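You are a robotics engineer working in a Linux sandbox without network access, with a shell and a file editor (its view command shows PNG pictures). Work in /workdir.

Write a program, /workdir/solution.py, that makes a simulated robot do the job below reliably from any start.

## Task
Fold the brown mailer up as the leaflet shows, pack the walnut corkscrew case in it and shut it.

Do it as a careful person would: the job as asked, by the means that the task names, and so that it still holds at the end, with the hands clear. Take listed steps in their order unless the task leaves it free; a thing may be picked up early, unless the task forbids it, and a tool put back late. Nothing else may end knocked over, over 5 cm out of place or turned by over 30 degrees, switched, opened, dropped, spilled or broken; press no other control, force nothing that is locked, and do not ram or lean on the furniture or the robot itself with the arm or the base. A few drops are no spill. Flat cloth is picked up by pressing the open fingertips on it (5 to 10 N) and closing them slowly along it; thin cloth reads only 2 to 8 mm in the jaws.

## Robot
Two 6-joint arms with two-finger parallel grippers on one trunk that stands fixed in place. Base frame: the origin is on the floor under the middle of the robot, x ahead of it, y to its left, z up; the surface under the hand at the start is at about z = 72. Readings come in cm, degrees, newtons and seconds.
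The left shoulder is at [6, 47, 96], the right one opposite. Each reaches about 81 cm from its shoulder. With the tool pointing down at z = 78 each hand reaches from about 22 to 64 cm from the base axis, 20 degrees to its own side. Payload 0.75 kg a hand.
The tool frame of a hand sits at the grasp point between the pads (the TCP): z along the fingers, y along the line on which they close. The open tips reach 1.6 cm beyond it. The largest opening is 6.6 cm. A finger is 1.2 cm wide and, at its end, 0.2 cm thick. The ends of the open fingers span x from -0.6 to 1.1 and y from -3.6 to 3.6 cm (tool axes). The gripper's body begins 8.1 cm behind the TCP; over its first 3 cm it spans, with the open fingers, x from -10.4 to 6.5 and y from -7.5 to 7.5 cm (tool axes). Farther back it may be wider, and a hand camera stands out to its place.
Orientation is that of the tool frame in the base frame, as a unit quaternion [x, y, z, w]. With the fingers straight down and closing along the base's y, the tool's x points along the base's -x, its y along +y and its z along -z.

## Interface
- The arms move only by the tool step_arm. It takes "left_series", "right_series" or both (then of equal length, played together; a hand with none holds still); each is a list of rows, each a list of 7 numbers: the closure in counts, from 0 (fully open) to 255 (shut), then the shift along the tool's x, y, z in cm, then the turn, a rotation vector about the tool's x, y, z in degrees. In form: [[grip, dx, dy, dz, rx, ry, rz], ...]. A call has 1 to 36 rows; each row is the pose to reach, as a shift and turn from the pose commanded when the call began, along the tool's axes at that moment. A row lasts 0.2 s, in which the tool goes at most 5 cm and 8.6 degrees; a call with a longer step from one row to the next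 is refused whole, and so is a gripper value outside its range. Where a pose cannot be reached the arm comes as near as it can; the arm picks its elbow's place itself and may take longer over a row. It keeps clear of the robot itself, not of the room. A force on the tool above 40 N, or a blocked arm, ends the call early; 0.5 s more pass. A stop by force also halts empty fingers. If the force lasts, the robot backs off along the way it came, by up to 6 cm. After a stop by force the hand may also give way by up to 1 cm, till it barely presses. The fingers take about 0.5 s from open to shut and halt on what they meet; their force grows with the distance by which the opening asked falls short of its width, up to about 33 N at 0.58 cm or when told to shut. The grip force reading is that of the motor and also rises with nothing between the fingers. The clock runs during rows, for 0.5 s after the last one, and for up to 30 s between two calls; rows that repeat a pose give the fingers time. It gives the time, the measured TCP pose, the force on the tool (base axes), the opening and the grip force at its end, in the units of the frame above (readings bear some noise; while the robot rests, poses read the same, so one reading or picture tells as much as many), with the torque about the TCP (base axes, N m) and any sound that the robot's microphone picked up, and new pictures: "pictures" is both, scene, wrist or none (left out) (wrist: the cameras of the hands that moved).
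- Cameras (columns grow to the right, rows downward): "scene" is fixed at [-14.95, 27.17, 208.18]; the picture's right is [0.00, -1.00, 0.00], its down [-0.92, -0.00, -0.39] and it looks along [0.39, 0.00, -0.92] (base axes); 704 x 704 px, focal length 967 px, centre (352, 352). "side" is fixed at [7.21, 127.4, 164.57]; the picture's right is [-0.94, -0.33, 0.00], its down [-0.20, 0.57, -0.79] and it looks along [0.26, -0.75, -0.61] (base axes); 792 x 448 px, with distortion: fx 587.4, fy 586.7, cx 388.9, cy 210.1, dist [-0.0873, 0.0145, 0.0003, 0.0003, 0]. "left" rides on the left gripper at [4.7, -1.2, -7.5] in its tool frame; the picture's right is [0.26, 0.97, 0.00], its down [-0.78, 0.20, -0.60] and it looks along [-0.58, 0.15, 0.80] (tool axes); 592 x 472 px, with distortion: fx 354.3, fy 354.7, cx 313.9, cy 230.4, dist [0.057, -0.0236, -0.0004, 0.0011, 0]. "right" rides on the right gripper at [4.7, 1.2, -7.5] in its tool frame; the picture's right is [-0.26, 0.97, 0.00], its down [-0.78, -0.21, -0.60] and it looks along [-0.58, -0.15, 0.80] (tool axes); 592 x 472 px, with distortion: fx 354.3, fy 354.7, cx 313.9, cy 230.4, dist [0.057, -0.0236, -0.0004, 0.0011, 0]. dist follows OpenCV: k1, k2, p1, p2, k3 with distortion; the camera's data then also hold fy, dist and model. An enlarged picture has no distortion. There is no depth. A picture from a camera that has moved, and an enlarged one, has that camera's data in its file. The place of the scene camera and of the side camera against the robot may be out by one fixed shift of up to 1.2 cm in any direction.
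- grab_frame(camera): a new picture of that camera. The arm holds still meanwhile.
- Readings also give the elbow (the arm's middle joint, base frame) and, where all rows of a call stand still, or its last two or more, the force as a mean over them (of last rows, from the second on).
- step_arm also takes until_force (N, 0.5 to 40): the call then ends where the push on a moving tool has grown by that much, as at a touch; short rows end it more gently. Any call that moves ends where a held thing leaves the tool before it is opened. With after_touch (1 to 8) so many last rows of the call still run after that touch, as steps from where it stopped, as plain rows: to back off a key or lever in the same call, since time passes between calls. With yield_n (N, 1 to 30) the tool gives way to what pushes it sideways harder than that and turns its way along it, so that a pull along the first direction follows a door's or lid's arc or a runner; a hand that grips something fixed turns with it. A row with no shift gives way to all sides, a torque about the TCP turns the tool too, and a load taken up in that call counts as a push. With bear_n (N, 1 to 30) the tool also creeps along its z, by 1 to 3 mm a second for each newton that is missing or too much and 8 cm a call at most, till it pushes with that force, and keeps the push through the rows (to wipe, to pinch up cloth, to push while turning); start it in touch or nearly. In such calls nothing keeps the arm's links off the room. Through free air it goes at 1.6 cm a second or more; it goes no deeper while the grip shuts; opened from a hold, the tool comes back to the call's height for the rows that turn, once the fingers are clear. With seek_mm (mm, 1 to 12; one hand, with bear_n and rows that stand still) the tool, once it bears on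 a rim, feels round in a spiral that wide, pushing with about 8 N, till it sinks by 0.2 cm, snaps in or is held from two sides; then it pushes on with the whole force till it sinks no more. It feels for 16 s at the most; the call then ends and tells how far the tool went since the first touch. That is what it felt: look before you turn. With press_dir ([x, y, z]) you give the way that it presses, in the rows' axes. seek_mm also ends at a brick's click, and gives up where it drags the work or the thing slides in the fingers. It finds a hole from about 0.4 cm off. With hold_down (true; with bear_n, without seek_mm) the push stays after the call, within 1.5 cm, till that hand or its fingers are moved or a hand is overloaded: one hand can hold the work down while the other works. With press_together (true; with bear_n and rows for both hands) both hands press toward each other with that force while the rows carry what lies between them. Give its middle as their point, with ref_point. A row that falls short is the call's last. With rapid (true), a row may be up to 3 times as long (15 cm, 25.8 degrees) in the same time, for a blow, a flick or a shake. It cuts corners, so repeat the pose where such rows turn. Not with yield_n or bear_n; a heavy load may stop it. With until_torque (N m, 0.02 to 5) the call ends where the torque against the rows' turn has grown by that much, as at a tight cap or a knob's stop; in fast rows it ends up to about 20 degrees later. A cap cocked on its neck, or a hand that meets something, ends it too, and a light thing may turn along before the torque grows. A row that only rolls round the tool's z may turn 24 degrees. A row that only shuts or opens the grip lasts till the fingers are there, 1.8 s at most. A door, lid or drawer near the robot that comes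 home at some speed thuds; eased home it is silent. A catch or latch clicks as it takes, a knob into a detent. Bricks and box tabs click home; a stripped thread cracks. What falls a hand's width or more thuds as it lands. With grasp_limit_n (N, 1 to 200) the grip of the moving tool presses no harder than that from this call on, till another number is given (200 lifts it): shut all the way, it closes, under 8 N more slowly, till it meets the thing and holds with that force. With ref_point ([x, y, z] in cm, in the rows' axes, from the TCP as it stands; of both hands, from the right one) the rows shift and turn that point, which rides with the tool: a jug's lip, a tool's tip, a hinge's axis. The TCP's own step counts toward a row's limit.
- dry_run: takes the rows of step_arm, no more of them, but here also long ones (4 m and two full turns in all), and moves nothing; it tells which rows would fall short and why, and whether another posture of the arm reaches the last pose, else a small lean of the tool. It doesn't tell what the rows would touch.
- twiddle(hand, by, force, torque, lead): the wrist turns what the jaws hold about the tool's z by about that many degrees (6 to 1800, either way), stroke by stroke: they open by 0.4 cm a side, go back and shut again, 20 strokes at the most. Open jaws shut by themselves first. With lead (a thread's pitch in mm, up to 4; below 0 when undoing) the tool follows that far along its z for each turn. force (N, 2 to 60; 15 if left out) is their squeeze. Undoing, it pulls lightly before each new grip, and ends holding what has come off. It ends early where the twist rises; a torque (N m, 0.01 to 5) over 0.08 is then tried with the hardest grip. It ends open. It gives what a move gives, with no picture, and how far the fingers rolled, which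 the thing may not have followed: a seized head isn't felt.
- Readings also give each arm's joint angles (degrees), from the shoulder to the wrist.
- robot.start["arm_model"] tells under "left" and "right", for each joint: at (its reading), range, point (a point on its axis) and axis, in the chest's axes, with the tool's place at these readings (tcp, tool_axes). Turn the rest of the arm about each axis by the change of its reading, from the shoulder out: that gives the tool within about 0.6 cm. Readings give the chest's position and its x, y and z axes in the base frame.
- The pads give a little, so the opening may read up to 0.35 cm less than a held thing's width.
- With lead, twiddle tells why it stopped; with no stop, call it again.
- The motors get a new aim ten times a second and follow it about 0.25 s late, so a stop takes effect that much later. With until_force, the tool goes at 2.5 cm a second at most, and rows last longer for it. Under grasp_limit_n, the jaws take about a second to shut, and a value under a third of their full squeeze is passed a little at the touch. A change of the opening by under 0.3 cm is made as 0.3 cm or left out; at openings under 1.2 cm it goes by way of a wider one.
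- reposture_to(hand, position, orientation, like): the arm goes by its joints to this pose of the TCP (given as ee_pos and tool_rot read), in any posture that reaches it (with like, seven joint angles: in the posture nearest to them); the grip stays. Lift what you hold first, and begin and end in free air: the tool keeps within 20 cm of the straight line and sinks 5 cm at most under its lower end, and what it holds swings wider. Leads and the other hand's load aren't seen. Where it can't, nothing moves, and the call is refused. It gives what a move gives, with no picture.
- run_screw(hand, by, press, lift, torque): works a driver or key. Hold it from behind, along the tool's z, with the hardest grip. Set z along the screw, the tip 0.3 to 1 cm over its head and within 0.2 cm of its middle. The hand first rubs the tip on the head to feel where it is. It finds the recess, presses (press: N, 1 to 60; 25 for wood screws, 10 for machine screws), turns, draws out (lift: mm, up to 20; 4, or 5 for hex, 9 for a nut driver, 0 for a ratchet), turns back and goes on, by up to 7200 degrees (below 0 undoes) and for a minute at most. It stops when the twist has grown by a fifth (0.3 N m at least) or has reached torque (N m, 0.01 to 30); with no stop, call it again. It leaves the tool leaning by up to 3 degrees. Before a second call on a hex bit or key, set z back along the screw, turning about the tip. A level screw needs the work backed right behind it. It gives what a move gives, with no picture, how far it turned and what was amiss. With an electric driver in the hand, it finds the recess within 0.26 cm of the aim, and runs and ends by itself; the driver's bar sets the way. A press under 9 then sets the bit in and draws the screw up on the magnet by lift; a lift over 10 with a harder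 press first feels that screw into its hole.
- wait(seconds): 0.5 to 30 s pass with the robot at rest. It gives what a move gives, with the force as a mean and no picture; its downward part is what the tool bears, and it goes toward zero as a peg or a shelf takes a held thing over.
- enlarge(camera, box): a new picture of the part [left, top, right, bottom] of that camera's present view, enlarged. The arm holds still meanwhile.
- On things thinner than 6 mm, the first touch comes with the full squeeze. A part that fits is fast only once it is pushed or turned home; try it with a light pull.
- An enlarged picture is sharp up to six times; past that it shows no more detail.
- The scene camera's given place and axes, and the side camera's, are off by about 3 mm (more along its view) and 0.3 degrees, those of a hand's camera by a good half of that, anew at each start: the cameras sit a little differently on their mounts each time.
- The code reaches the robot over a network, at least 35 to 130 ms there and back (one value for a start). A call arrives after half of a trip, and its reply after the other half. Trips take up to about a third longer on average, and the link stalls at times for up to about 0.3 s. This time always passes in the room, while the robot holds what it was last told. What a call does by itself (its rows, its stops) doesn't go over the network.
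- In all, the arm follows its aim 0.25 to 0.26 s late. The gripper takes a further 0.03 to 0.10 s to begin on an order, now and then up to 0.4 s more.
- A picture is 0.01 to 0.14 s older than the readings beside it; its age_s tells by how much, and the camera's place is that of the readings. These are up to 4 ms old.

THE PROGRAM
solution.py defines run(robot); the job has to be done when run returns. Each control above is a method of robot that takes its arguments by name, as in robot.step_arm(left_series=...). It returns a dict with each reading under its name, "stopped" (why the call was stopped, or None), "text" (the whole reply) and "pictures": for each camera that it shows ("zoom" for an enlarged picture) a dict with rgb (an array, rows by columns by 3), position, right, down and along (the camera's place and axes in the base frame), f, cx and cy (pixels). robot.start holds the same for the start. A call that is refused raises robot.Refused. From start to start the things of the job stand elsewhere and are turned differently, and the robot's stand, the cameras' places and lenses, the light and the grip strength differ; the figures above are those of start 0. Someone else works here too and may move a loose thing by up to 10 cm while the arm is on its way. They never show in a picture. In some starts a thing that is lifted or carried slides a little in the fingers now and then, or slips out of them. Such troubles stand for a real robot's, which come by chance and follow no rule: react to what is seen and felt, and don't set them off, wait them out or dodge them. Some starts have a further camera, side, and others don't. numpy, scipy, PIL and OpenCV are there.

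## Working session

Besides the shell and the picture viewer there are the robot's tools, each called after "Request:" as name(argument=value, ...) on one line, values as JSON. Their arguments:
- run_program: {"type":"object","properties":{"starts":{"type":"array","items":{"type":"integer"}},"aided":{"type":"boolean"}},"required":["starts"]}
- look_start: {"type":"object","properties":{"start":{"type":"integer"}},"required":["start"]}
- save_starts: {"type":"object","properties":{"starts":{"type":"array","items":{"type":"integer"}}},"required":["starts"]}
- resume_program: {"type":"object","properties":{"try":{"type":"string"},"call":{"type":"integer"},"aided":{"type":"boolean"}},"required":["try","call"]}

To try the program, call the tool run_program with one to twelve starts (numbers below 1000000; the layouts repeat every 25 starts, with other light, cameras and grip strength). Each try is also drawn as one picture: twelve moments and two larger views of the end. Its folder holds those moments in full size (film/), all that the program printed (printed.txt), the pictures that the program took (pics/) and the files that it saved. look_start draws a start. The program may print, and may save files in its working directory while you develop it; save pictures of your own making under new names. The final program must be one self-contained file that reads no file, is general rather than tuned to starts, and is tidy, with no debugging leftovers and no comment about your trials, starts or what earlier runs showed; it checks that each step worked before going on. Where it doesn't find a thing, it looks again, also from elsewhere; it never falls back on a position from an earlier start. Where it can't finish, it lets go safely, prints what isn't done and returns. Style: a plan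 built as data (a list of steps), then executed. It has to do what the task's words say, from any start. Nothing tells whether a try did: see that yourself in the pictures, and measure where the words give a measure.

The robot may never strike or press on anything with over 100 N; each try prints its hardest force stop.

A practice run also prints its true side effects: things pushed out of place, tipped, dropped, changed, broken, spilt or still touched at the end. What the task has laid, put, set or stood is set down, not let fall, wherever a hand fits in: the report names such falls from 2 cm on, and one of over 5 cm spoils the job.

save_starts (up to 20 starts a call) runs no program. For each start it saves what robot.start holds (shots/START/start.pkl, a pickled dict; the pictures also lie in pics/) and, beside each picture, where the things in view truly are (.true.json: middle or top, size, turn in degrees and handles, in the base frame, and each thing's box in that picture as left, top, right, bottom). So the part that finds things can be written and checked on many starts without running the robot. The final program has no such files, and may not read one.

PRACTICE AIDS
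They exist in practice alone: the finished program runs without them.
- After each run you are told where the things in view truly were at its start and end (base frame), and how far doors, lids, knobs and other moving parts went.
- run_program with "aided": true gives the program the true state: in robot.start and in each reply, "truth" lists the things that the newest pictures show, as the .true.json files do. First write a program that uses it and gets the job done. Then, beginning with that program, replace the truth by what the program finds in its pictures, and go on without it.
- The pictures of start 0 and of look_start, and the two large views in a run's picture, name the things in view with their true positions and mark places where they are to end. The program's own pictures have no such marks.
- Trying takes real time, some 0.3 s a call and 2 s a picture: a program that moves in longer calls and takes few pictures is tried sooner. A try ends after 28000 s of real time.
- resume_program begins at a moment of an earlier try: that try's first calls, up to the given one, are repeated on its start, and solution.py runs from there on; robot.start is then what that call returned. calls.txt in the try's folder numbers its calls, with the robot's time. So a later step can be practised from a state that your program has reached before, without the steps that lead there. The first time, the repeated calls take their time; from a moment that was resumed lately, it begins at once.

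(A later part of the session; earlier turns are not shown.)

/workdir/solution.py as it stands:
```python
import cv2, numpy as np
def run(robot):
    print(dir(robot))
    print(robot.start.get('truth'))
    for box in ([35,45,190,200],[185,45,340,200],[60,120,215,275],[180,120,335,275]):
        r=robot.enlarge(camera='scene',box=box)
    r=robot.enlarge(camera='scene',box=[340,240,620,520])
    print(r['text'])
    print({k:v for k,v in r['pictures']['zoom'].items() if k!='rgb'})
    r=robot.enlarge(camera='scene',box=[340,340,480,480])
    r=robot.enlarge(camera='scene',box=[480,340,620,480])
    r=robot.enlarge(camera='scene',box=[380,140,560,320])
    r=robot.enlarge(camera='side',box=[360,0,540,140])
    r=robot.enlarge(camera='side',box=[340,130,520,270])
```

Request:
run_program(starts=[0], aided=true)

```text
start 0: the program ran to its end; ended at 1 s after 10 calls; force stops 0; side effects: none; picture: runs/003_start0/film.png
truly, at the start (base frame, cm): brown mailer middle [32.6, 7.8, 72.1], turned -92.0 degrees; walnut corkscrew case middle [53.3, -6.8, 73.4], turned 40.0 degrees; brown mailer inside top [33.0, 7.8, 72.3], turned -92.0 degrees; brown mailer right back ear middle [39.7, -3.1, 72.1], turned to 0.0 degrees (shut 90.0, open 0.0); brown mailer right inner wall middle [32.1, -8.8, 72.1], turned to 0.0 degrees (shut 90.0, open 0.0); brown mailer right wall top middle [32.1, -6.1, 72.1], turned to 0.0 degrees (shut 90.0, open 0.0); brown mailer right outer wall middle [32.2, -3.4, 72.1], turned to -0.0 degrees (shut 90.0, open 0.0); brown mailer right lid wing middle [47.4, -2.1, 72.1], turned to 0.0 degrees (shut 90.0, open 0.0); brown mailer right front ear middle [24.9, -2.6, 72.1], turned to -0.0 degrees (shut 90.0, open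 0.0); brown mailer back wall middle [40.2, 7.6, 72.1], turned to -0.0 degrees (shut 90.0, open 0.0); brown mailer lid middle [47.6, 7.3, 72.1], turned to -0.0 degrees (shut 90.0, open 0.0); brown mailer left back ear middle [40.4, 18.3, 72.1], turned to 0.0 degrees (shut 90.0, open 0.0); brown mailer left outer wall middle [33.0, 19.1, 72.1], turned to -0.0 degrees (shut 90.0, open 0.0); brown mailer left wall top middle [33.1, 21.8, 72.1], turned to -0.0 degrees (shut 90.0, open 0.0); brown mailer left inner wall middle [33.2, 24.5, 72.1], turned to 0.0 degrees (shut 90.0, open 0.0); brown mailer tuck flap middle [54.6, 7.0, 72.1], turned to 0.0 degrees (shut 90.0, open 0.0)
truly, at the end (base frame, cm): brown mailer middle [32.6, 7.8, 72.1], turned -92.0 degrees; walnut corkscrew case middle [53.3, -6.8, 73.4], turned 40.0 degrees; brown mailer inside top [33.0, 7.8, 72.3], turned -92.0 degrees; brown mailer right back ear middle [39.7, -3.1, 72.1], turned to 0.0 degrees (shut 90.0, open 0.0); brown mailer right inner wall middle [32.1, -8.8, 72.1], turned to 0.0 degrees (shut 90.0, open 0.0); brown mailer right wall top middle [32.1, -6.1, 72.1], turned to 0.0 degrees (shut 90.0, open 0.0); brown mailer right outer wall middle [32.2, -3.4, 72.1], turned to -0.0 degrees (shut 90.0, open 0.0); brown mailer right lid wing middle [47.4, -2.1, 72.1], turned to 0.0 degrees (shut 90.0, open 0.0); brown mailer right front ear middle [24.9, -2.6, 72.1], turned to -0.0 degrees (shut 90.0, open 0.0); brown mailer back wall middle [40.2, 7.6, 72.1], turned to -0.0 degrees (shut 90.0, open 0.0); brown mailer lid middle [47.6, 7.3, 72.1], turned to -0.0 degrees (shut 90.0, open 0.0); brown mailer left back ear middle [40.4, 18.3, 72.1], turned to 0.0 degrees (shut 90.0, open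 0.0); brown mailer left outer wall middle [33.0, 19.1, 72.1], turned to -0.0 degrees (shut 90.0, open 0.0); brown mailer left wall top middle [33.1, 21.8, 72.1], turned to -0.0 degrees (shut 90.0, open 0.0); brown mailer left inner wall middle [33.2, 24.5, 72.1], turned to 0.0 degrees (shut 90.0, open 0.0); brown mailer tuck flap middle [54.6, 7.0, 72.1], turned to 0.0 degrees (shut 90.0, open 0.0)
truly, parts that move: brown mailer right back ear turns from 90 (shut) to 0 (open) degrees: 0 at the start, 0 to 0 on the way, 0 at the end; brown mailer right inner wall turns from 90 (shut) to 0 (open) degrees: 0 at the start, 0 to 0 on the way, 0 at the end; brown mailer right wall top turns from 90 (shut) to 0 (open) degrees: 0 at the start, 0 to 0 on the way, 0 at the end; brown mailer right outer wall turns from 90 (shut) to 0 (open) degrees: -0 at the start, -0 to -0 on the way, -0 at the end; brown mailer right lid wing turns from 90 (shut) to 0 (open) degrees: 0 at the start, 0 to 0 on the way, 0 at the end; brown mailer right front ear turns from 90 (shut) to 0 (open) degrees: -0 at the start, -0 to -0 on the way, -0 at the end; brown mailer back wall turns from 90 (shut) to 0 (open) degrees: -0 at the start, -0 to -0 on the way, -0 at the end; brown mailer lid turns from 90 (shut) to 0 (open) degrees: -0 at the start, -0 to -0 on the way, -0 at the end
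 'now': 0.0, 'shut_open': [90.0, 0.0]}, {'name': 'brown mailer right wall top', 'centre': [32.1, -6.1, 72.1], 'moves': 'turns', 'axis': [-1.0, 0.04, 0.0], 'pivot': [32.2, -5.8, 72.1], 'now': 0.0, 'shut_open': [90.0, 0.0]}, {'name': 'brown mailer right outer wall', 'centre': [32.2, -3.4, 72.1], 'moves': 'turns', 'axis': [-1.0, 0.04, 0.0], 'pivot': [32.3, -1.0, 72.1], 'now': -0.0, 'shut_open': [90.0, 0.0]}, {'name': 'brown mailer right lid wing', 'centre': [47.4, -2.1, 72.1], 'handles': [[48.4, -3.5, 72.1]], 'moves': 'turns', 'axis': [-1.0, 0.04, 0.0], 'pivot': [47.1, -0.4, 72.1], 'now': 0.0, 'shut_open': [90.0, 0.0]}, {'name': 'brown mailer right front ear', 'centre': [24.9, -2.6, 72.1], 'handles': [[25.2, -4.3, 72.1]], 'moves': 'turns', 'axis': [-1.0, 0.04, 0.0], 'pivot': [24.7, -0.4, 72.1], 'now': -0.0, 'shut_open': [90.0, 0.0]}, {'name': 'brown mailer back wall', 'centre': [40.2, 7.6, 72.1], 'moves': 'turns', 'axis': [-0.04, -1.0, 0.0], 'pivot': [37.8, 7.7, 72.1], 'now': -0.0, 'shut_open': [90.0, 0.0]}, {'name': 'brown mailer lid', 'centre': [47.6, 7.3, 72.1], 'moves': 'turns', 'axis': [-0.04, -1.0, 0.0], 'pivot': [42.6, 7.5, 72.1], 'now': -0.0, 'shut_open': [90.0, 0.0]}, {'name': 'brown mailer left back ear', 'centre': [40.4, 18.3, 72.1], 'handles': [[40.1, 20.0, 72.1]], 'moves': 'turns', 'axis': [1.0, -0.04, 0.0], 'pivot': [40.6, 16.1, 72.1], 'now': 0.0, 'shut_open': [90.0, 0.0]}, {'name': 'brown mailer left outer wall', 'centre': [33.0, 19.1, 72.1], 'moves': 'turns', 'axis': [1.0, -0.04, 0.0], 'pivot': [33.0, 16.7, 72.1], 'now': -0.0, 'shut_open': [90.0, 0.0]}, {'name': 'brown mailer left wall top', 'centre': [33.1, 21.8, 72.1], 'moves': 'turns', 'axis': [1.0, -0.04, 0.0], 'pivot': [33.1, 21.5, 72.1], 'now': -0.0, 'shut_open': [90.0, 0.0]}, {'name': 'brown mailer left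 inner wall', 'centre': [33.2, 24.5, 72.1], 'handles': [[33.3, 26.1, 72.1]], 'moves': 'turns', 'axis': [1.0, -0.04, 0.0], 'pivot': [33.2, 22.1, 72.1], 'now': 0.0, 'shut_open': [90.0, 0.0]}, {'name': 'brown mailer tuck flap', 'centre': [54.6, 7.0, 72.1], 'handles': [[55.9, 7.0, 72.1]], 'moves': 'turns', 'axis': [-0.04, -1.0, 0.0], 'pivot': [52.5, 7.1, 72.1], 'now': 0.0, 'shut_open': [90.0, 0.0]}]
2.51 times; it has an f, cx and cy of its own
{'position': array([-14.95,  27.17, 208.18]), 'right': array([ 2.e-04, -1.e+00,  0.e+00]), 'down': array([-9.219e-01, -2.000e-04, -3.874e-01]), 'along': array([ 3.874e-01,  1.000e-04, -9.219e-01]), 'f': 2431.6, 'cx': 30.2, 'cy': 281.6, 'age_s': 0.061}
```

```bash
cd /workdir; ls -R runs/003_start0; cat runs/003_start0/calls.txt; head -c 700 runs/003_start0/printed.txt; python3 - <<'E'
import cv2,glob,numpy as np
f=sorted(glob.glob('runs/003_start0/pics/*zoom.png'))
ims=[cv2.resize(cv2.imread(x),(704,704)) for x in f]
cv2.imwrite('v/a.png',np.vstack([np.hstack(ims[:2]),np.hstack(ims[2:4])]))
cv2.imwrite('v/b.png',np.vstack([np.hstack(ims[4:6]),np.hstack(ims[6:8])]))
cv2.imwrite('v/c.png',np.hstack([cv2.imread(x) for x in f[8:10]]))
E
```

```text
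runs/003_start0:
calls.txt
film
film.png
pics
printed.txt
solution.py

runs/003_start0/film:
00_0s.png
01_0s.png
02_0s.png
03_0s.png
04_0s.png
05_0s.png
06_1s.png
07_1s.png
08_1s.png
09_1s.png
10_1s.png
11_1s.png

runs/003_start0/pics:
000_left.json
000_left.png
000_right.json
000_right.png
000_scene.json
000_scene.png
000_side.json
000_side.png
001_zoom.json
001_zoom.png
002_zoom.json
002_zoom.png
003_zoom.json
003_zoom.png
004_zoom.json
004_zoom.png
005_zoom.json
005_zoom.png
006_zoom.json
006_zoom.png
007_zoom.json
007_zoom.png
008_zoom.json
008_zoom.png
009_zoom.json
009_zoom.png
010_zoom.json
010_zoom.png
1 0.1 s enlarge
2 0.2 s enlarge
3 0.3 s enlarge
4 0.4 s enlarge
5 0.5 s enlarge
6 0.6 s enlarge
7 0.7 s enlarge
8 0.8 s enlarge
9 0.9 s enlarge
10 1.0 s enlarge
['Refused', '__class__', '__delattr__', '__dict__', '__dir__', '__doc__', '__eq__', '__firstlineno__', '__format__', '__ge__', '__getattr__', '__getattribute__', '__getstate__', '__gt__', '__hash__', '__init__', '__init_subclass__', '__le__', '__lt__', '__module__', '__ne__', '__new__', '__reduce__', '__reduce_ex__', '__repr__', '__setattr__', '__sizeof__', '__static_attributes__', '__str__', '__subclasshook__', '__weakref__', '_answer', '_n', 'start']
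[{'name': 'brown mailer', 'centre': [32.6, 7.8, 72.1], 'size': [17.6, 10.3, 0.3], 'yaw': -92.0, 'tilt': 0, 'foot_top_z': [72.0, 72.3]}, {'name': 'walnut corkscrew case', 'centre': [53.3, -6.8, 73.4], 'size': [12.5, 4.8, 2.8], 'yaw': 40.0, 'til
```

View /workdir/v/a.png

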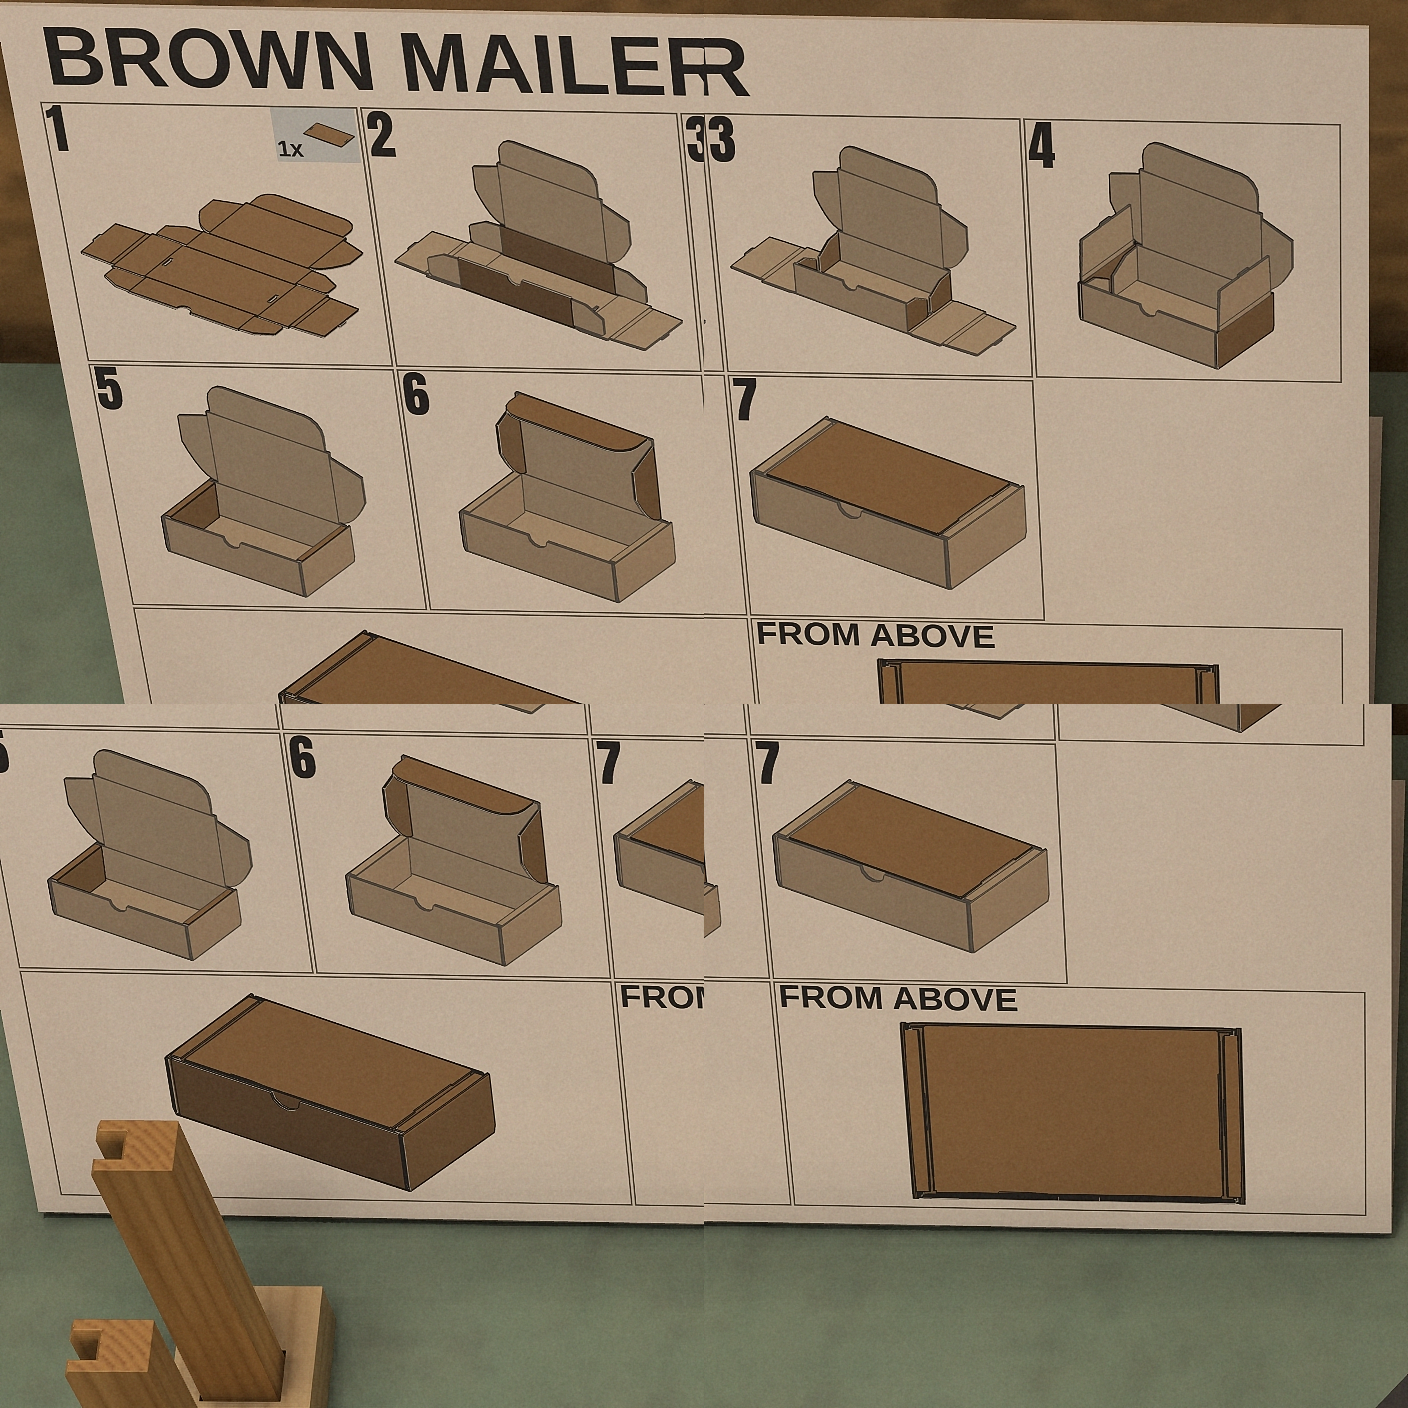

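View /workdir/v/b.png

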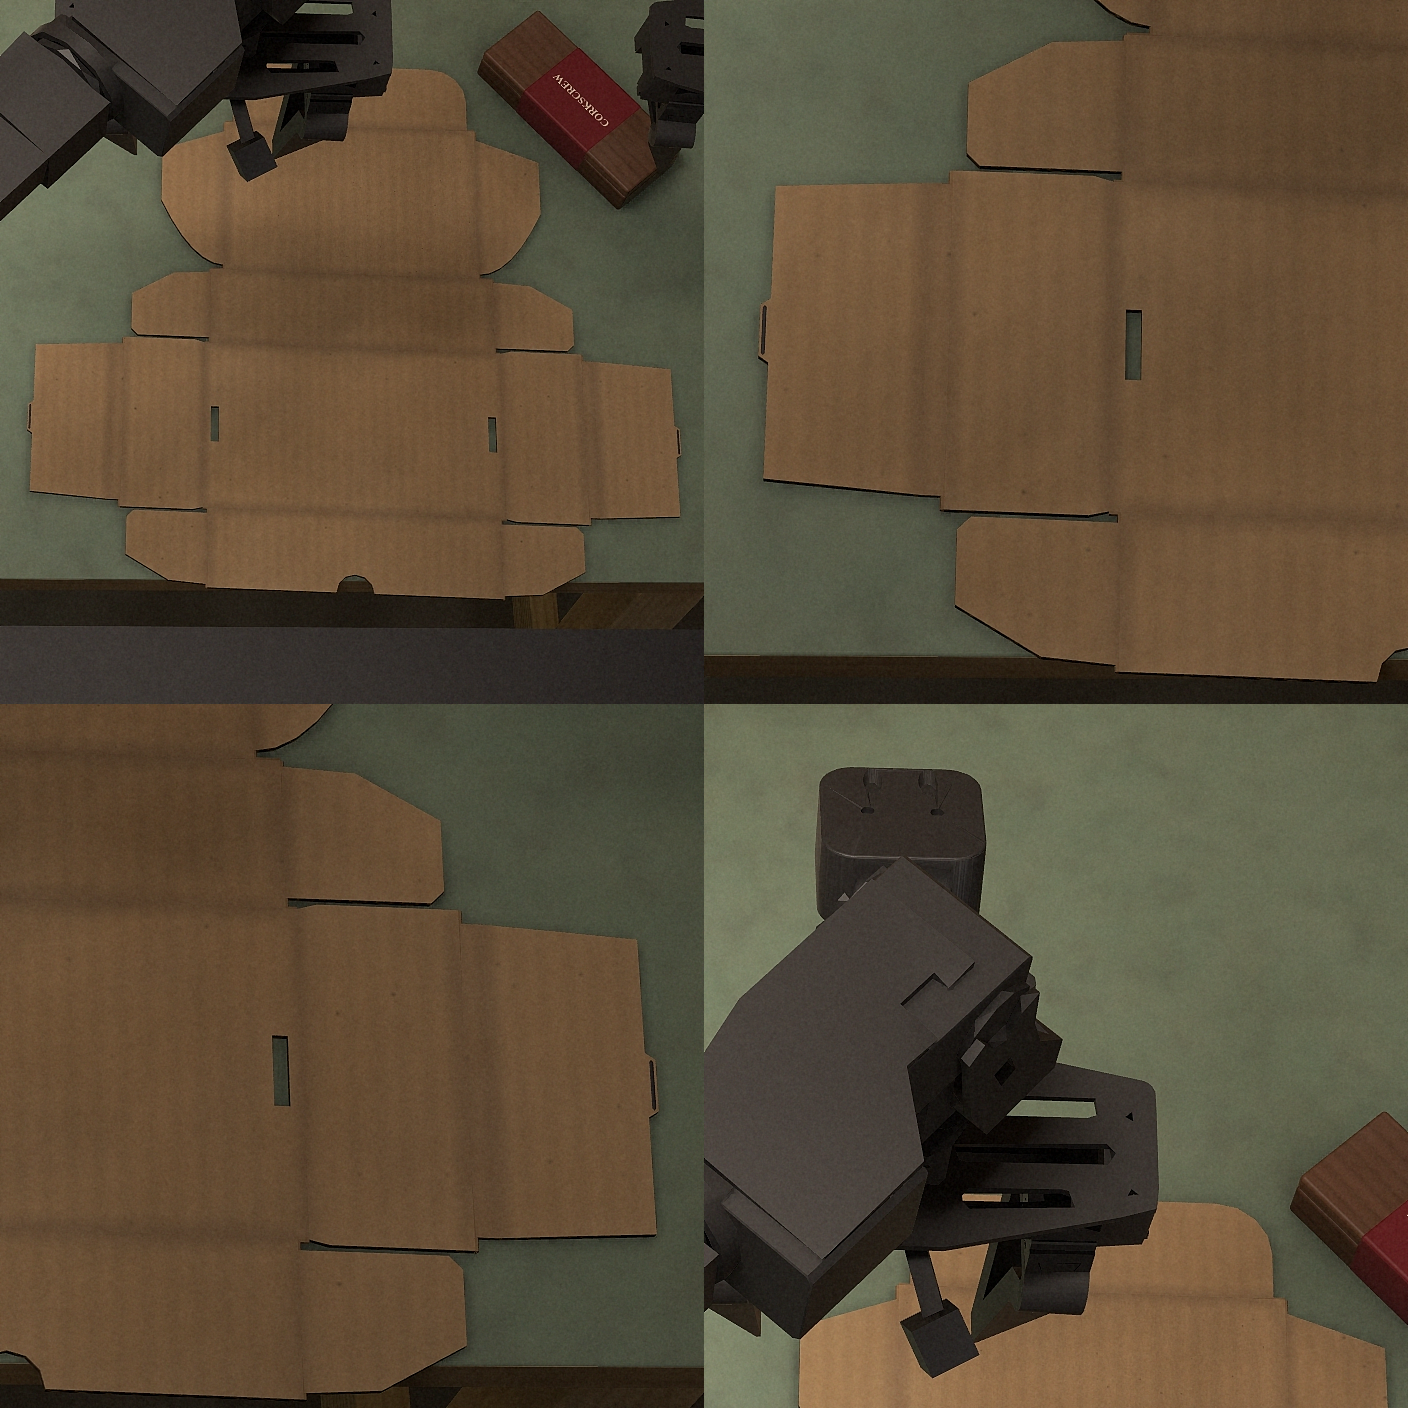

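View /workdir/v/c.png

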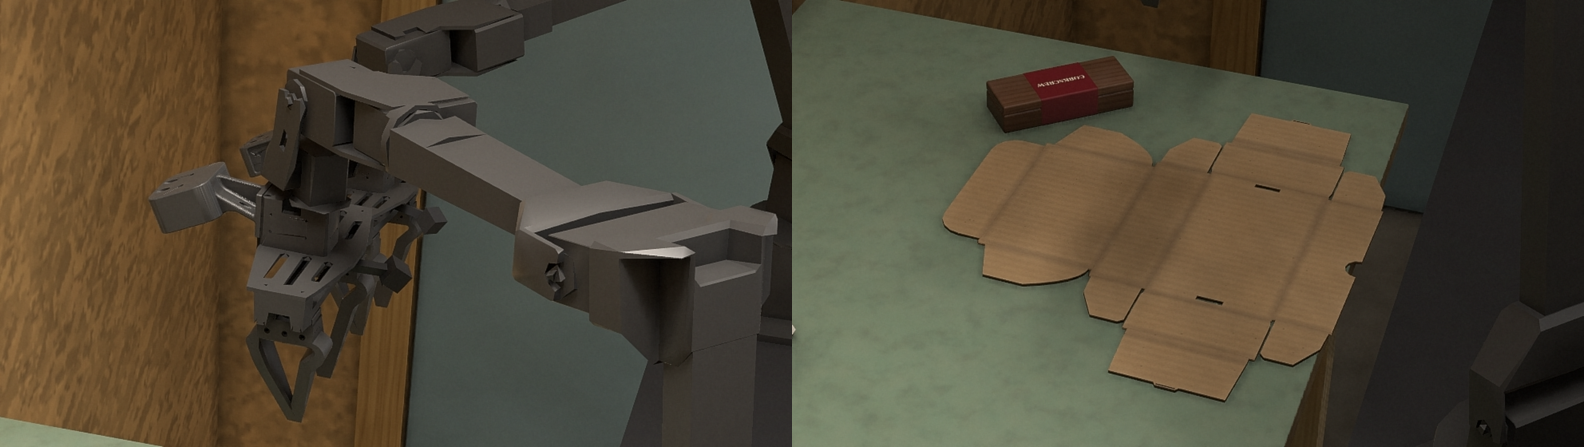

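```bash
cd /workdir; python3 - <<'E'
import json,pickle,cv2,numpy as np,glob,collections
acc=collections.defaultdict(list)
for s in range(25):
    T={}
    for f in glob.glob(f'shots/{s}/pics/*.true.json'):
        for t in json.load(open(f))['things']: T[t['name']]=t
    m=T['brown mailer']; c=np.array(m['centre'][:2]); a=np.radians(m['yaw'])
    # refine yaw with far pivots
    def loc(p,a): 
        d=np.array(p[:2])-c
        return np.array([d@[np.cos(a),np.sin(a)], d@[-np.sin(a),np.cos(a)]])
    if 'brown mailer lid' in T:
        for n,t in T.items():
            if 'pivot' in t:
                acc[n+' pivot'].append(loc(t['pivot'],a)); acc[n+' centre'].append(loc(t['centre'],a))
                if 'handles' in t: acc[n+' handle'].append(loc(t['handles'][0],a))
    oth=[(n,t.get('centre'),t.get('size'),t.get('yaw')) for n,t in T.items() if 'brown mailer' not in n and 'walnut c' not in n]
    st=pickle.load(open(f'shots/{s}/start.pkl','rb'))
    print(s,st['left_ee_pos'],st['right_ee_pos'],st['chest position'],[o for o in oth if 'mailer leaflet' in o[0]])
for k in sorted(acc): print(k,len(acc[k]),np.mean(acc[k],0).round(2))
E
```

```text
0 [37.21, 18.97, 102.71] [40.42, -10.07, 94.88] [0.0, -0.03, 95.99] []
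1 [37.58, 18.11, 97.05] [27.73, -7.83, 103.89] [0.01, 0.01, 96.0] []
2 [39.81, 12.31, 96.23] [37.4, -18.23, 94.72] [-0.02, -0.01, 96.01] []
3 [42.11, 26.04, 97.48] [32.84, -12.87, 98.84] [0.0, -0.01, 96.0] []
4 [33.27, 11.63, 102.2] [35.25, -22.27, 97.65] [0.01, -0.01, 96.0] []
5 [41.86, 25.77, 98.31] [34.24, -8.17, 101.0] [0.01, -0.03, 96.02] []
6 [37.34, 32.36, 101.29] [35.26, -0.0, 97.27] [0.01, 0.01, 96.02] []
7 [35.57, 21.93, 102.91] [33.26, -11.6, 105.25] [0.0, 0.0, 96.0] []
8 [36.84, 19.6, 102.62] [33.13, -12.14, 103.47] [-0.0, -0.0, 96.01] []
9 [42.58, 26.64, 95.68] [33.79, -9.84, 99.62] [-0.01, -0.01, 96.01] []
10 [34.45, 7.66, 101.35] [34.84, -23.05, 100.35] [-0.01, 0.01, 95.99] []
11 [44.96, 35.5, 102.97] [28.51, -4.23, 103.92] [0.0, 0.0, 96.0] []
12 [33.93, 24.42, 104.27] [35.04, -3.66, 100.76] [-0.02, -0.0, 96.0] []
13 [42.54, 26.27, 98.04] [32.58, -13.5, 103.76] [0.0, -0.01, 96.01] []
14 [33.8, 10.13, 98.29] [31.65, -15.63, 102.81] [0.01, 0.01, 96.01] []
15 [31.87, 31.74, 102.43] [39.7, -59.99, 98.08] [-0.0, 0.01, 95.99] []
16 [38.46, 29.32, 97.08] [33.66, -10.36, 100.29] [-0.0, -0.01, 95.99] []
17 [35.98, 44.18, 98.2] [40.39, -57.61, 91.51] [-0.01, 0.01, 95.99] []
18 [36.63, 19.95, 97.05] [33.58, -10.72, 103.61] [0.0, -0.01, 96.0] []
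19 [39.67, 29.36, 97.66] [28.5, -3.88, 94.74] [-0.01, -0.0, 95.99] []
20 [34.51, 23.5, 99.81] [34.82, -5.38, 99.87] [-0.01, 0.01, 96.0] []
21 [37.0, 19.27, 101.75] [32.74, -13.04, 102.56] [0.0, -0.0, 96.0] []
22 [41.34, 26.66, 97.05] [33.9, -9.75, 100.61] [0.0, -0.01, 96.0] [('mailer leaflet', [60.6, 43.2, 85.3], [42.0, 19.3, 26.5], -86.0)]
23 [40.64, 24.44, 102.66] [34.56, -69.18, 99.27] [0.0, -0.01, 95.98] []
24 [42.39, 28.78, 103.96] [45.95, -70.68, 91.25] [0.02, -0.0, 96.0] [('mailer leaflet', [65.5, 42.2, 85.3], [42.0, 19.3, 26.5], -96.0)]
brown mailer back wall centre 22 [0.01 7.57]
brown mailer back wall pivot 22 [0.   5.16]
brown mailer front wall centre 12 [-0.02 -7.51]
brown mailer front wall pivot 12 [-0.   -5.13]
brown mailer left back ear centre 22 [-10.68   7.44]
brown mailer left back ear handle 22 [-12.42   7.06]
brown mailer left back ear pivot 22 [-8.47  7.65]
brown mailer left front ear centre 14 [-10.72  -7.39]
brown mailer left front ear handle 14 [-12.44  -6.99]
brown mailer left front ear pivot 14 [-8.5  -7.61]
brown mailer left inner wall centre 19 [-16.63   0.05]
brown mailer left inner wall handle 19 [-18.22   0.05]
brown mailer left inner wall pivot 19 [-14.3    0.04]
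brown mailer left lid wing centre 21 [-9.38 15.09]
brown mailer left lid wing handle 21 [-10.76  16.2 ]
brown mailer left lid wing pivot 21 [-7.67 14.79]
brown mailer left outer wall centre 22 [-1.124e+01  1.000e-02]
brown mailer left outer wall pivot 22 [-8.83  0.02]
brown mailer left wall top centre 21 [-13.99   0.03]
brown mailer left wall top pivot 21 [-13.63   0.03]
brown mailer lid centre 22 [ 0.02 14.95]
brown mailer lid pivot 22 [0.02 9.94]
brown mailer right back ear centre 14 [10.7   7.41]
brown mailer right back ear handle 14 [12.44  7.01]
brown mailer right back ear pivot 14 [8.49 7.61]
brown mailer right front ear centre 14 [10.69 -7.43]
brown mailer right front ear handle 14 [12.42 -7.04]
brown mailer right front ear pivot 14 [ 8.47 -7.63]
brown mailer right inner wall centre 18 [ 1.665e+01 -1.000e-02]
brown mailer right inner wall handle 18 [18.22 -0.03]
brown mailer right inner wall pivot 18 [14.32 -0.02]
brown mailer right lid wing centre 8 [ 9.41 15.06]
brown mailer right lid wing handle 8 [10.82 16.17]
brown mailer right lid wing pivot 8 [ 7.71 14.78]
brown mailer right outer wall centre 17 [1.124e+01 1.000e-02]
brown mailer right outer wall pivot 17 [ 8.84 -0.01]
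brown mailer right wall top centre 17 [13.96 -0.02]
brown mailer right wall top pivot 17 [13.64 -0.02]
brown mailer tuck flap centre 14 [ 0.05 21.98]
brown mailer tuck flap handle 14 [ 0.03 23.22]
brown mailer tuck flap pivot 14 [ 0.03 19.9 ]
```

```bash
cd /workdir; mkdir -p dev; cat > dev/u.py <<'E'
import json,cv2,numpy as np,glob,pickle
def loadpic(path):
    c=json.load(open(path.replace('.png','.json')))
    c={k:(np.array(v) if isinstance(v,list) else v) for k,v in c.items()}
    c['rgb']=cv2.imread(path)[:,:,::-1].copy()
    return c
def proj(c,P):
    P=np.asarray(P,float); d=P-c['position']
    x=d@c['right']; y=d@c['down']; z=d@c['along']
    x=x/z;y=y/z
    if 'dist' in c and c['dist'] is not None:
        k1,k2,p1,p2,k3=c['dist']; r=x*x+y*y; g=1+k1*r+k2*r*r+k3*r**3
        x,y=x*g+2*p1*x*y+p2*(r+2*x*x), y*g+p1*(r+2*y*y)+2*p2*x*y
    return np.stack([c['f']*x+c['cx'],c.get('fy',c['f'])*y+c['cy']],-1)
def rect(c,o,yaw,x0,x1,y0,y1,s,z=72.28):
    X,Y=np.meshgrid(np.arange(x0,x1,1/s),np.arange(y1,y0,-1/s))
    a=np.radians(yaw)
    P=np.stack([o[0]+X*np.cos(a)-Y*np.sin(a),o[1]+X*np.sin(a)+Y*np.cos(a),0*X+z],-1)
    uv=proj(c,P).astype(np.float32)-0.5
    return cv2.remap(c['rgb'],uv[...,0],uv[...,1],cv2.INTER_LINEAR)
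E
python3 - <<'E'
import sys; sys.path.insert(0,'dev')
from u import *
c=loadpic('runs/003_start0/pics/005_zoom.png')
s=36
im=rect(c,(32.6,7.8),-92.2,-21,21,-12,26,s)[:,:,::-1].copy()
for x in range(-20,21,1):
    cv2.line(im,(int((x+21)*s),0),(int((x+21)*s),im.shape[0]),(255,255,0) if x%5==0 else (120,120,120),1)
for y in range(-12,26,1):
    cv2.line(im,(0,int((26-y)*s)),(im.shape[1],int((26-y)*s)),(255,255,0) if y%5==0 else (120,120,120),1)
cv2.imwrite('v/a.png',im)
E
```

```text
(no output)
```

View /workdir/v/a.png

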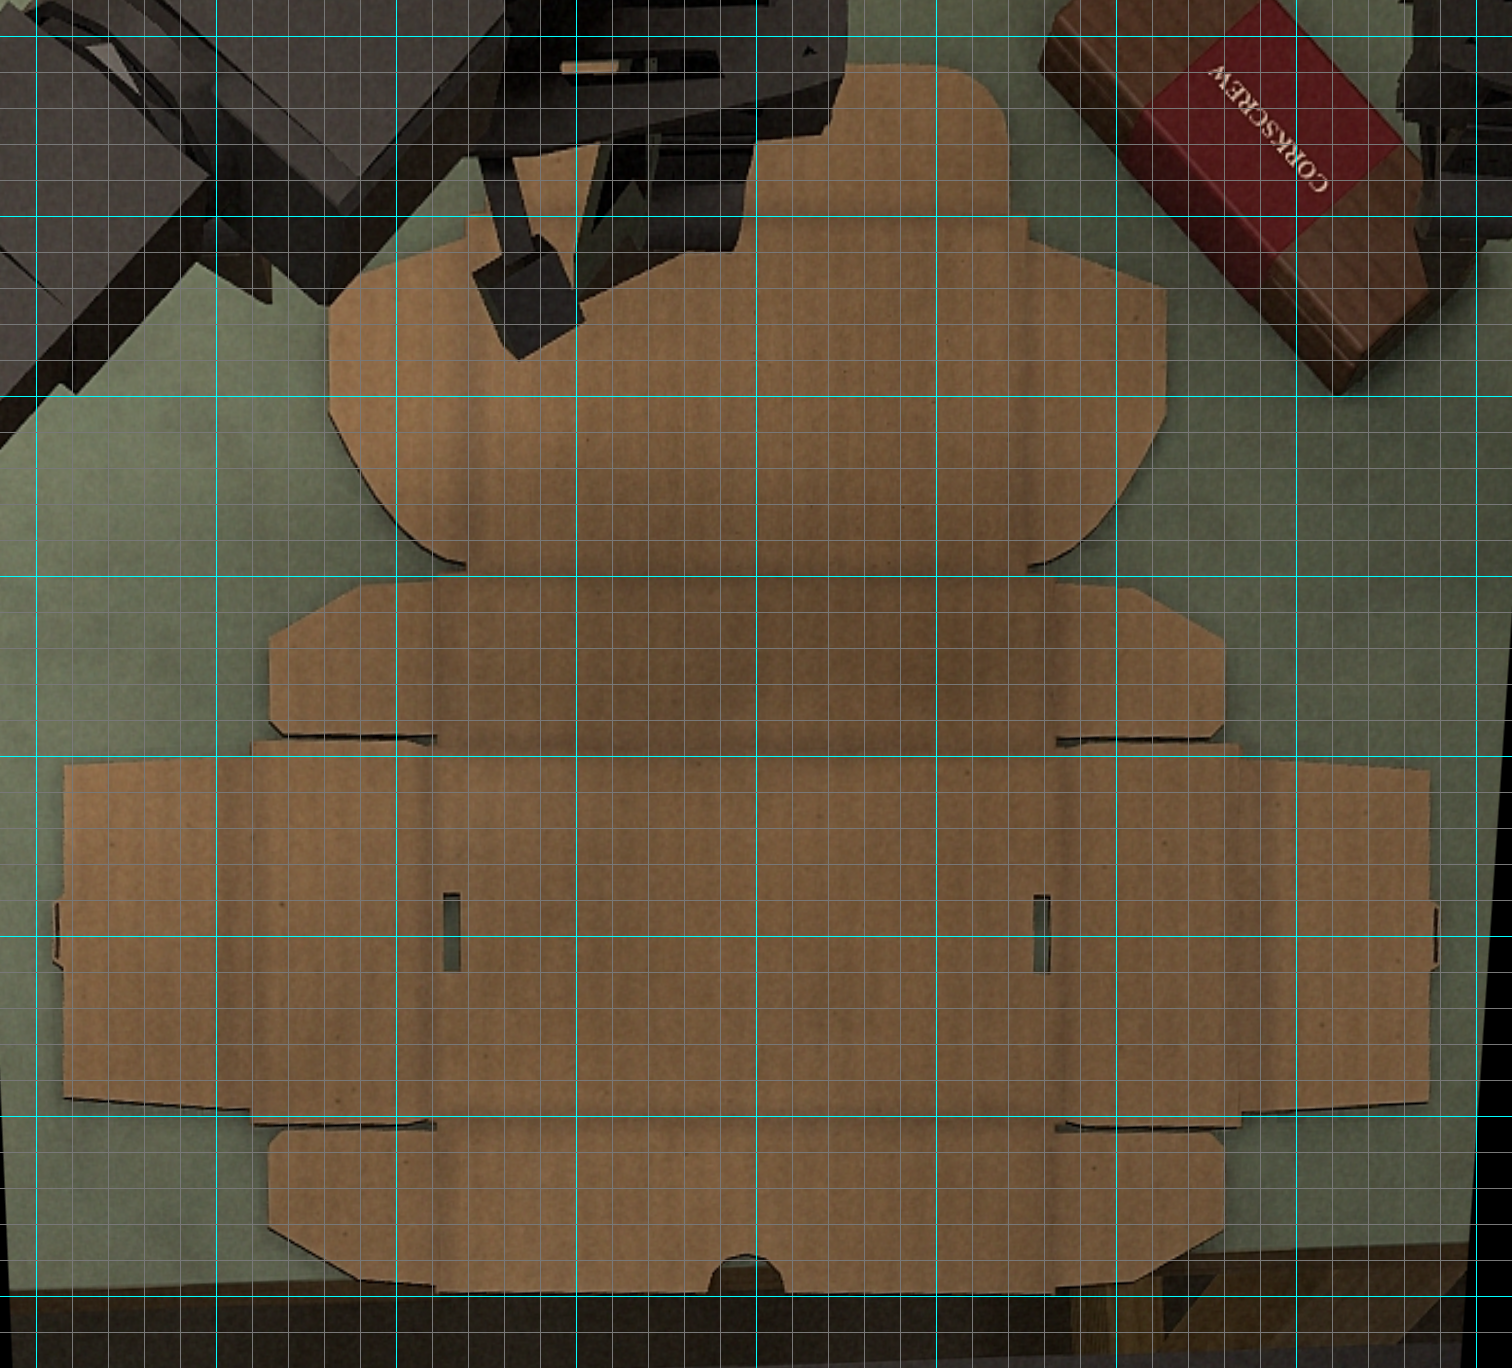

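```bash
cd /workdir; cat > dev/lib0.py <<'E'
import numpy as np, cv2, pickle, time
from scipy.spatial.transform import Rotation as Rot
np.set_printoptions(precision=2, suppress=True, linewidth=160)

def unit(v):
    v=np.asarray(v,float); return v/np.linalg.norm(v)
def pose(p,R):
    T=np.eye(4); T[:3,:3]=R; T[:3,3]=p; return T
def inv(T):
    return pose(-T[:3,:3].T@T[:3,3],T[:3,:3].T)
def rv(v): return Rot.from_rotvec(np.radians(v)).as_matrix()
def rvec(R): return np.degrees(Rot.from_matrix(R).as_rotvec())
def ori(az,tilt,roll=0):
    """fingers point down, leaning towards azimuth az by tilt; roll 0: closing line level, big camera on the far/top side"""
    return rv([0,0,az])@rv([0,-tilt,0])@np.diag([-1.,1,-1])@rv([0,0,roll])
def blend(A,B,s):
    return pose(A[:3,3]+s*(B[:3,3]-A[:3,3]),A[:3,:3]@rv(s*rvec(A[:3,:3].T@B[:3,:3])))
class Bot:
    def __init__(s,robot):
        s.robot=robot; s.last=robot.start; s.log=[]
        s.cmd={h:s.read(h) for h in ('left','right')}
        s.grip={h:0 for h in s.cmd}
    def read(s,h,r=None):
        r=r or s.last
        return pose(r[h+'_ee_pos'],Rot.from_quat(r[h+'_tool_rot']).as_matrix())
    def path(s,h,way,v,w):
        out=[]; A=s.cmd[h]
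        for B in way:
            n=max(1,int(np.ceil(max(np.linalg.norm(B[:3,3]-A[:3,3])/(v*.2),np.linalg.norm(rvec(A[:3,:3].T@B[:3,:3]))/(w*.2))-1e-6)))
            out+=[blend(A,B,(i+1)/n) for i in range(n)]; A=B
        return out
    def go(s,left=None,right=None,v=15,w=35,grip=None,**kw):
        P={}
        for h,way in (('left',left),('right',right)):
            if way is not None:
                P[h]=s.path(h,way if isinstance(way,list) else [way],v,w)
                if grip is not None: s.grip[h]=grip
        n=max(len(p) for p in P.values())
        for h in P: P[h]+= [P[h][-1]]*(n-len(P[h]))
        for k in range(0,n,36):
            a={}
            for h in P:
                I=inv(s.cmd[h]); rows=[]
                for T in P[h][k:k+36]:
                    D=I@T; rows.append([int(s.grip[h])]+[float(x) for x in D[:3,3]]+[float(x) for x in rvec(D[:3,:3])])
                a[h+'_series']=rows
            r=s.robot.step_arm(**a,**kw); s.last=r
            for h in P:
                s.cmd[h]=s.read(h) if r['stopped'] else P[h][k:k+36][-1]
            if r['stopped']: print('STOP',r['stopped']); break
        return r
    def show(s,h,tag=''):
        T=s.read(h); C=s.cmd[h]
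        print(tag,h,'t',s.last['time'],'p',T[:3,3],'dp',T[:3,3]-C[:3,3],'dr',rvec(T[:3,:3]@C[:3,:3].T),'F',s.last[h+'_wrist_force'],'gap',s.last[h+'_finger_gap'])
    def note(s,**kw):
        d={k:v for k,v in s.last.items() if k not in('pictures','text')}; d.update(kw); d['cmd']=dict(s.cmd); s.log.append(d)
    def save(s):
        pickle.dump(s.log,open('log.pkl','wb'))
def zoom_at(robot,cam,p,half):
    c=robot.start['pictures'][cam]; d=np.array(p)-c['position']; z=d@c['along']
    u=c['f']*(d@c['right'])/z+c['cx']; v=c['f']*(d@c['down'])/z+c['cy']; H,W=c['rgb'].shape[:2]
    r=c['f']*half/z; rx=r*W/H
    u=np.clip(u,rx,W-rx); v=np.clip(v,r,H-r)
    return robot.enlarge(camera=cam,box=[int(u-rx),int(v-r),int(u+rx),int(v+r)])['pictures']['zoom']
E
cat > dev/e1.py <<'E'
def run(robot):
    b=Bot(robot)
    t0=time.time()
    r=b.go(right=pose([30,-25,100],ori(45,0)))
    print(r['text']); print(r.keys())
    for grip in (0,255):
        for roll in (0,90):
            T=pose([52,12,108],ori(0,67,roll))
            r=b.go(left=T,grip=grip); b.go(left=T); b.show('left')
            c=zoom_at(robot,'scene',T[:3,3]-7*T[:3,2],14); b.note(pic=c)
    b.go(left=pose([35,30,105],ori(0,0)))
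    print(time.time()-t0)
    b.save()
E
cat dev/lib0.py dev/e1.py > solution.py
```

```text
(no output)
```

Request:
run_program(starts=[0])

```text
start 0: the program ran to its end; ended at 22 s after 14 calls; force stops 0; side effects: none; picture: runs/004_start0/film.png
truly, at the start (base frame, cm): brown mailer middle [32.6, 7.8, 72.1], turned -92.0 degrees; walnut corkscrew case middle [53.3, -6.8, 73.4], turned 40.0 degrees; brown mailer inside top [33.0, 7.8, 72.3], turned -92.0 degrees; brown mailer right back ear middle [39.7, -3.1, 72.1], turned to 0.0 degrees (shut 90.0, open 0.0); brown mailer right inner wall middle [32.1, -8.8, 72.1], turned to 0.0 degrees (shut 90.0, open 0.0); brown mailer right wall top middle [32.1, -6.1, 72.1], turned to 0.0 degrees (shut 90.0, open 0.0); brown mailer right outer wall middle [32.2, -3.4, 72.1], turned to -0.0 degrees (shut 90.0, open 0.0); brown mailer right lid wing middle [47.4, -2.1, 72.1], turned to 0.0 degrees (shut 90.0, open 0.0); brown mailer right front ear middle [24.9, -2.6, 72.1], turned to -0.0 degrees (shut 90.0, open 0.0); brown mailer back wall middle [40.2, 7.6, 72.1], turned to -0.0 degrees (shut 90.0, open 0.0); brown mailer lid middle [47.6, 7.3, 72.1], turned to -0.0 degrees (shut 90.0, open 0.0); brown mailer left back ear middle [40.4, 18.3, 72.1], turned to 0.0 degrees (shut 90.0, open 0.0); brown mailer left outer wall middle [33.0, 19.1, 72.1], turned to -0.0 degrees (shut 90.0, open 0.0); brown mailer left wall top middle [33.1, 21.8, 72.1], turned to -0.0 degrees (shut 90.0, open 0.0); brown mailer left inner wall middle [33.2, 24.5, 72.1], turned to 0.0 degrees (shut 90.0, open 0.0); brown mailer tuck flap middle [54.6, 7.0, 72.1], turned to 0.0 degrees (shut 90.0, open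 0.0)
truly, at the end (base frame, cm): brown mailer middle [32.6, 7.8, 72.1], turned -92.0 degrees; walnut corkscrew case middle [53.3, -6.8, 73.4], turned 40.0 degrees; brown mailer inside top [33.0, 7.8, 72.3], turned -92.0 degrees; brown mailer right inner wall middle [32.1, -8.8, 72.1], turned to 0.0 degrees (shut 90.0, open 0.0); brown mailer right wall top middle [32.1, -6.1, 72.1], turned to 0.0 degrees (shut 90.0, open 0.0); brown mailer left inner wall middle [33.2, 24.5, 72.1], turned to 0.0 degrees (shut 90.0, open 0.0); brown mailer left wall top middle [33.1, 21.8, 72.1], turned to -0.0 degrees (shut 90.0, open 0.0); brown mailer left outer wall middle [33.0, 19.1, 72.1], turned to -0.0 degrees (shut 90.0, open 0.0); brown mailer right outer wall middle [32.2, -3.4, 72.1], turned to -0.0 degrees (shut 90.0, open 0.0); brown mailer left back ear middle [40.4, 18.3, 72.1], turned to 0.0 degrees (shut 90.0, open 0.0); brown mailer right front ear middle [24.9, -2.6, 72.1], turned to -0.0 degrees (shut 90.0, open 0.0); brown mailer left front ear middle [25.6, 18.8, 72.1], turned to -0.0 degrees (shut 90.0, open 0.0); brown mailer right back ear middle [39.7, -3.1, 72.1], turned to 0.0 degrees (shut 90.0, open 0.0); brown mailer left lid wing middle [48.0, 16.7, 72.1], turned to 0.0 degrees (shut 90.0, open 0.0); brown mailer right lid wing middle [47.4, -2.1, 72.1], turned to 0.0 degrees (shut 90.0, open 0.0); brown mailer back wall middle [40.2, 7.6, 72.1], turned to -0.0 degrees (shut 90.0, open 0.0)
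truly, parts that move: brown mailer right back ear turns from 90 (shut) to 0 (open) degrees: 0 at the start, 0 to 0 on the way, 0 at the end; brown mailer right inner wall turns from 90 (shut) to 0 (open) degrees: 0 at the start, 0 to 0 on the way, 0 at the end; brown mailer right wall top turns from 90 (shut) to 0 (open) degrees: 0 at the start, 0 to 0 on the way, 0 at the end; brown mailer right outer wall turns from 90 (shut) to 0 (open) degrees: -0 at the start, -0 to -0 on the way, -0 at the end; brown mailer right lid wing turns from 90 (shut) to 0 (open) degrees: 0 at the start, 0 to 0 on the way, 0 at the end; brown mailer right front ear turns from 90 (shut) to 0 (open) degrees: -0 at the start, -0 to -0 on the way, -0 at the end; brown mailer back wall turns from 90 (shut) to 0 (open) degrees: -0 at the start, -0 to -0 on the way, -0 at the end; brown mailer lid turns from 90 (shut) to 0 (open) degrees: -0 at the start, -0 to -0 on the way, -0 at the end
time: 2.0
left_ee_pos: [37.26, 18.92, 102.7]
left_tool_rot: [0.001, 1.0, 0.004, -0.004]
left_wrist_force: [3.3, -3.1, 4.0]
left_torque: [0.18, 0.12, 0.02]
left_finger_gap: 6.59
left_gripper_force: 0.0
left_joint angles: [41.9, 12.4, 0.0, 80.1, 0.0, 88.1, 41.8]
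left_elbow: [15.1, 38.81, 123.98]
right_ee_pos: [30.11, -24.71, 99.74]
right_tool_rot: [-0.382, 0.924, 0.0, 0.002]
right_wrist_force: [7.2, 6.5, 0.8]
right_torque: [0.26, -0.29, -0.01]
right_finger_gap: 6.59
right_gripper_force: 0.1
right_joint angles: [42.8, -4.6, 0.0, 107.4, -0.1, 77.0, -2.1]
right_elbow: [8.61, -44.61, 126.41]
right joints allow a turn about the tool's z of: [170.0, -170.0]
chest position: [0.0, -0.03, 95.99]
chest axes: [[1.0, 0.0, 0.0], [0.0, 1.0, 0.0], [0.0, 0.0, 1.0]]
dict_keys(['stopped', 'text', 'time', 'left_ee_pos', 'left_tool_rot', 'left_wrist_force', 'left_torque', 'left_finger_gap', 'left_gripper_force', 'left_joint angles', 'left_elbow', 'right_ee_pos', 'right_tool_rot', 'right_wrist_force', 'right_torque', 'right_finger_gap', 'right_gripper_force', 'right_joint angles', 'right_elbow', "right joints allow a turn about the tool's z of", 'chest position', 'chest axes', 'pictures'])
 left t 5.4 p [ 51.94  12.15 107.99] dp [-0.06  0.15 -0.01] dr [0.   0.26 0.41] F [-7.5, 9.3, -1.1] gap 6.59
 left t 9.5 p [ 51.94  12.05 107.99] dp [-0.06  0.05 -0.01] dr [-0.02  0.36  0.18] F [1.4, -2.0, 1.1] gap 6.59
 left t 13.6 p [ 51.97  11.96 107.96] dp [-0.03 -0.04 -0.04] dr [ 0.16  0.26 -0.03] F [0.5, -3.1, 1.1] gap 0.0
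 left t 17.7 p [ 51.97  11.94 107.94] dp [-0.03 -0.06 -0.06] dr [-0.18  0.25 -0.02] F [2.7, -3.3, 1.4] gap 0.0
21.54465913772583
```

```bash
cd /workdir; ls runs/004_start0; python3 - <<'E'
import sys; sys.path.insert(0,'dev')
from u import *
from scipy.spatial.transform import Rotation as Rot
L=pickle.load(open('runs/004_start0/log.pkl','rb'))
out=[]
for i,d in enumerate(L):
    c=d['pic']; R=Rot.from_quat(d['left_tool_rot']).as_matrix(); p=np.array(d['left_ee_pos'])
    s=30
    A,Z=np.meshgrid(np.arange(-11,11,1/s),np.arange(4,-16,-1/s))
    ax=R[:,1] if i%2==0 else R[:,0]
    P=p+A[...,None]*ax+Z[...,None]*R[:,2]
    uv=proj(c,P).astype(np.float32)-.5
    im=cv2.remap(c['rgb'],uv[...,0],uv[...,1],cv2.INTER_LINEAR)[:,:,::-1]
    im=(255*(im/255.)**0.55).astype(np.uint8).copy()
    for a in range(-10,11,2): cv2.line(im,((a+11)*s,0),((a+11)*s,999),(255,255,0) if a==0 else (0,160,200),1)
    for z in range(-16,5,2): cv2.line(im,(0,(4-z)*s),(999,(4-z)*s),(255,255,0) if z==0 else (0,160,200),1)
    out.append(im)
cv2.imwrite('v/a.png',np.vstack([np.hstack(out[:2]),np.hstack(out[2:])]))
E
```

```text
calls.txt
film
film.png
log.pkl
pics
printed.txt
solution.py
```

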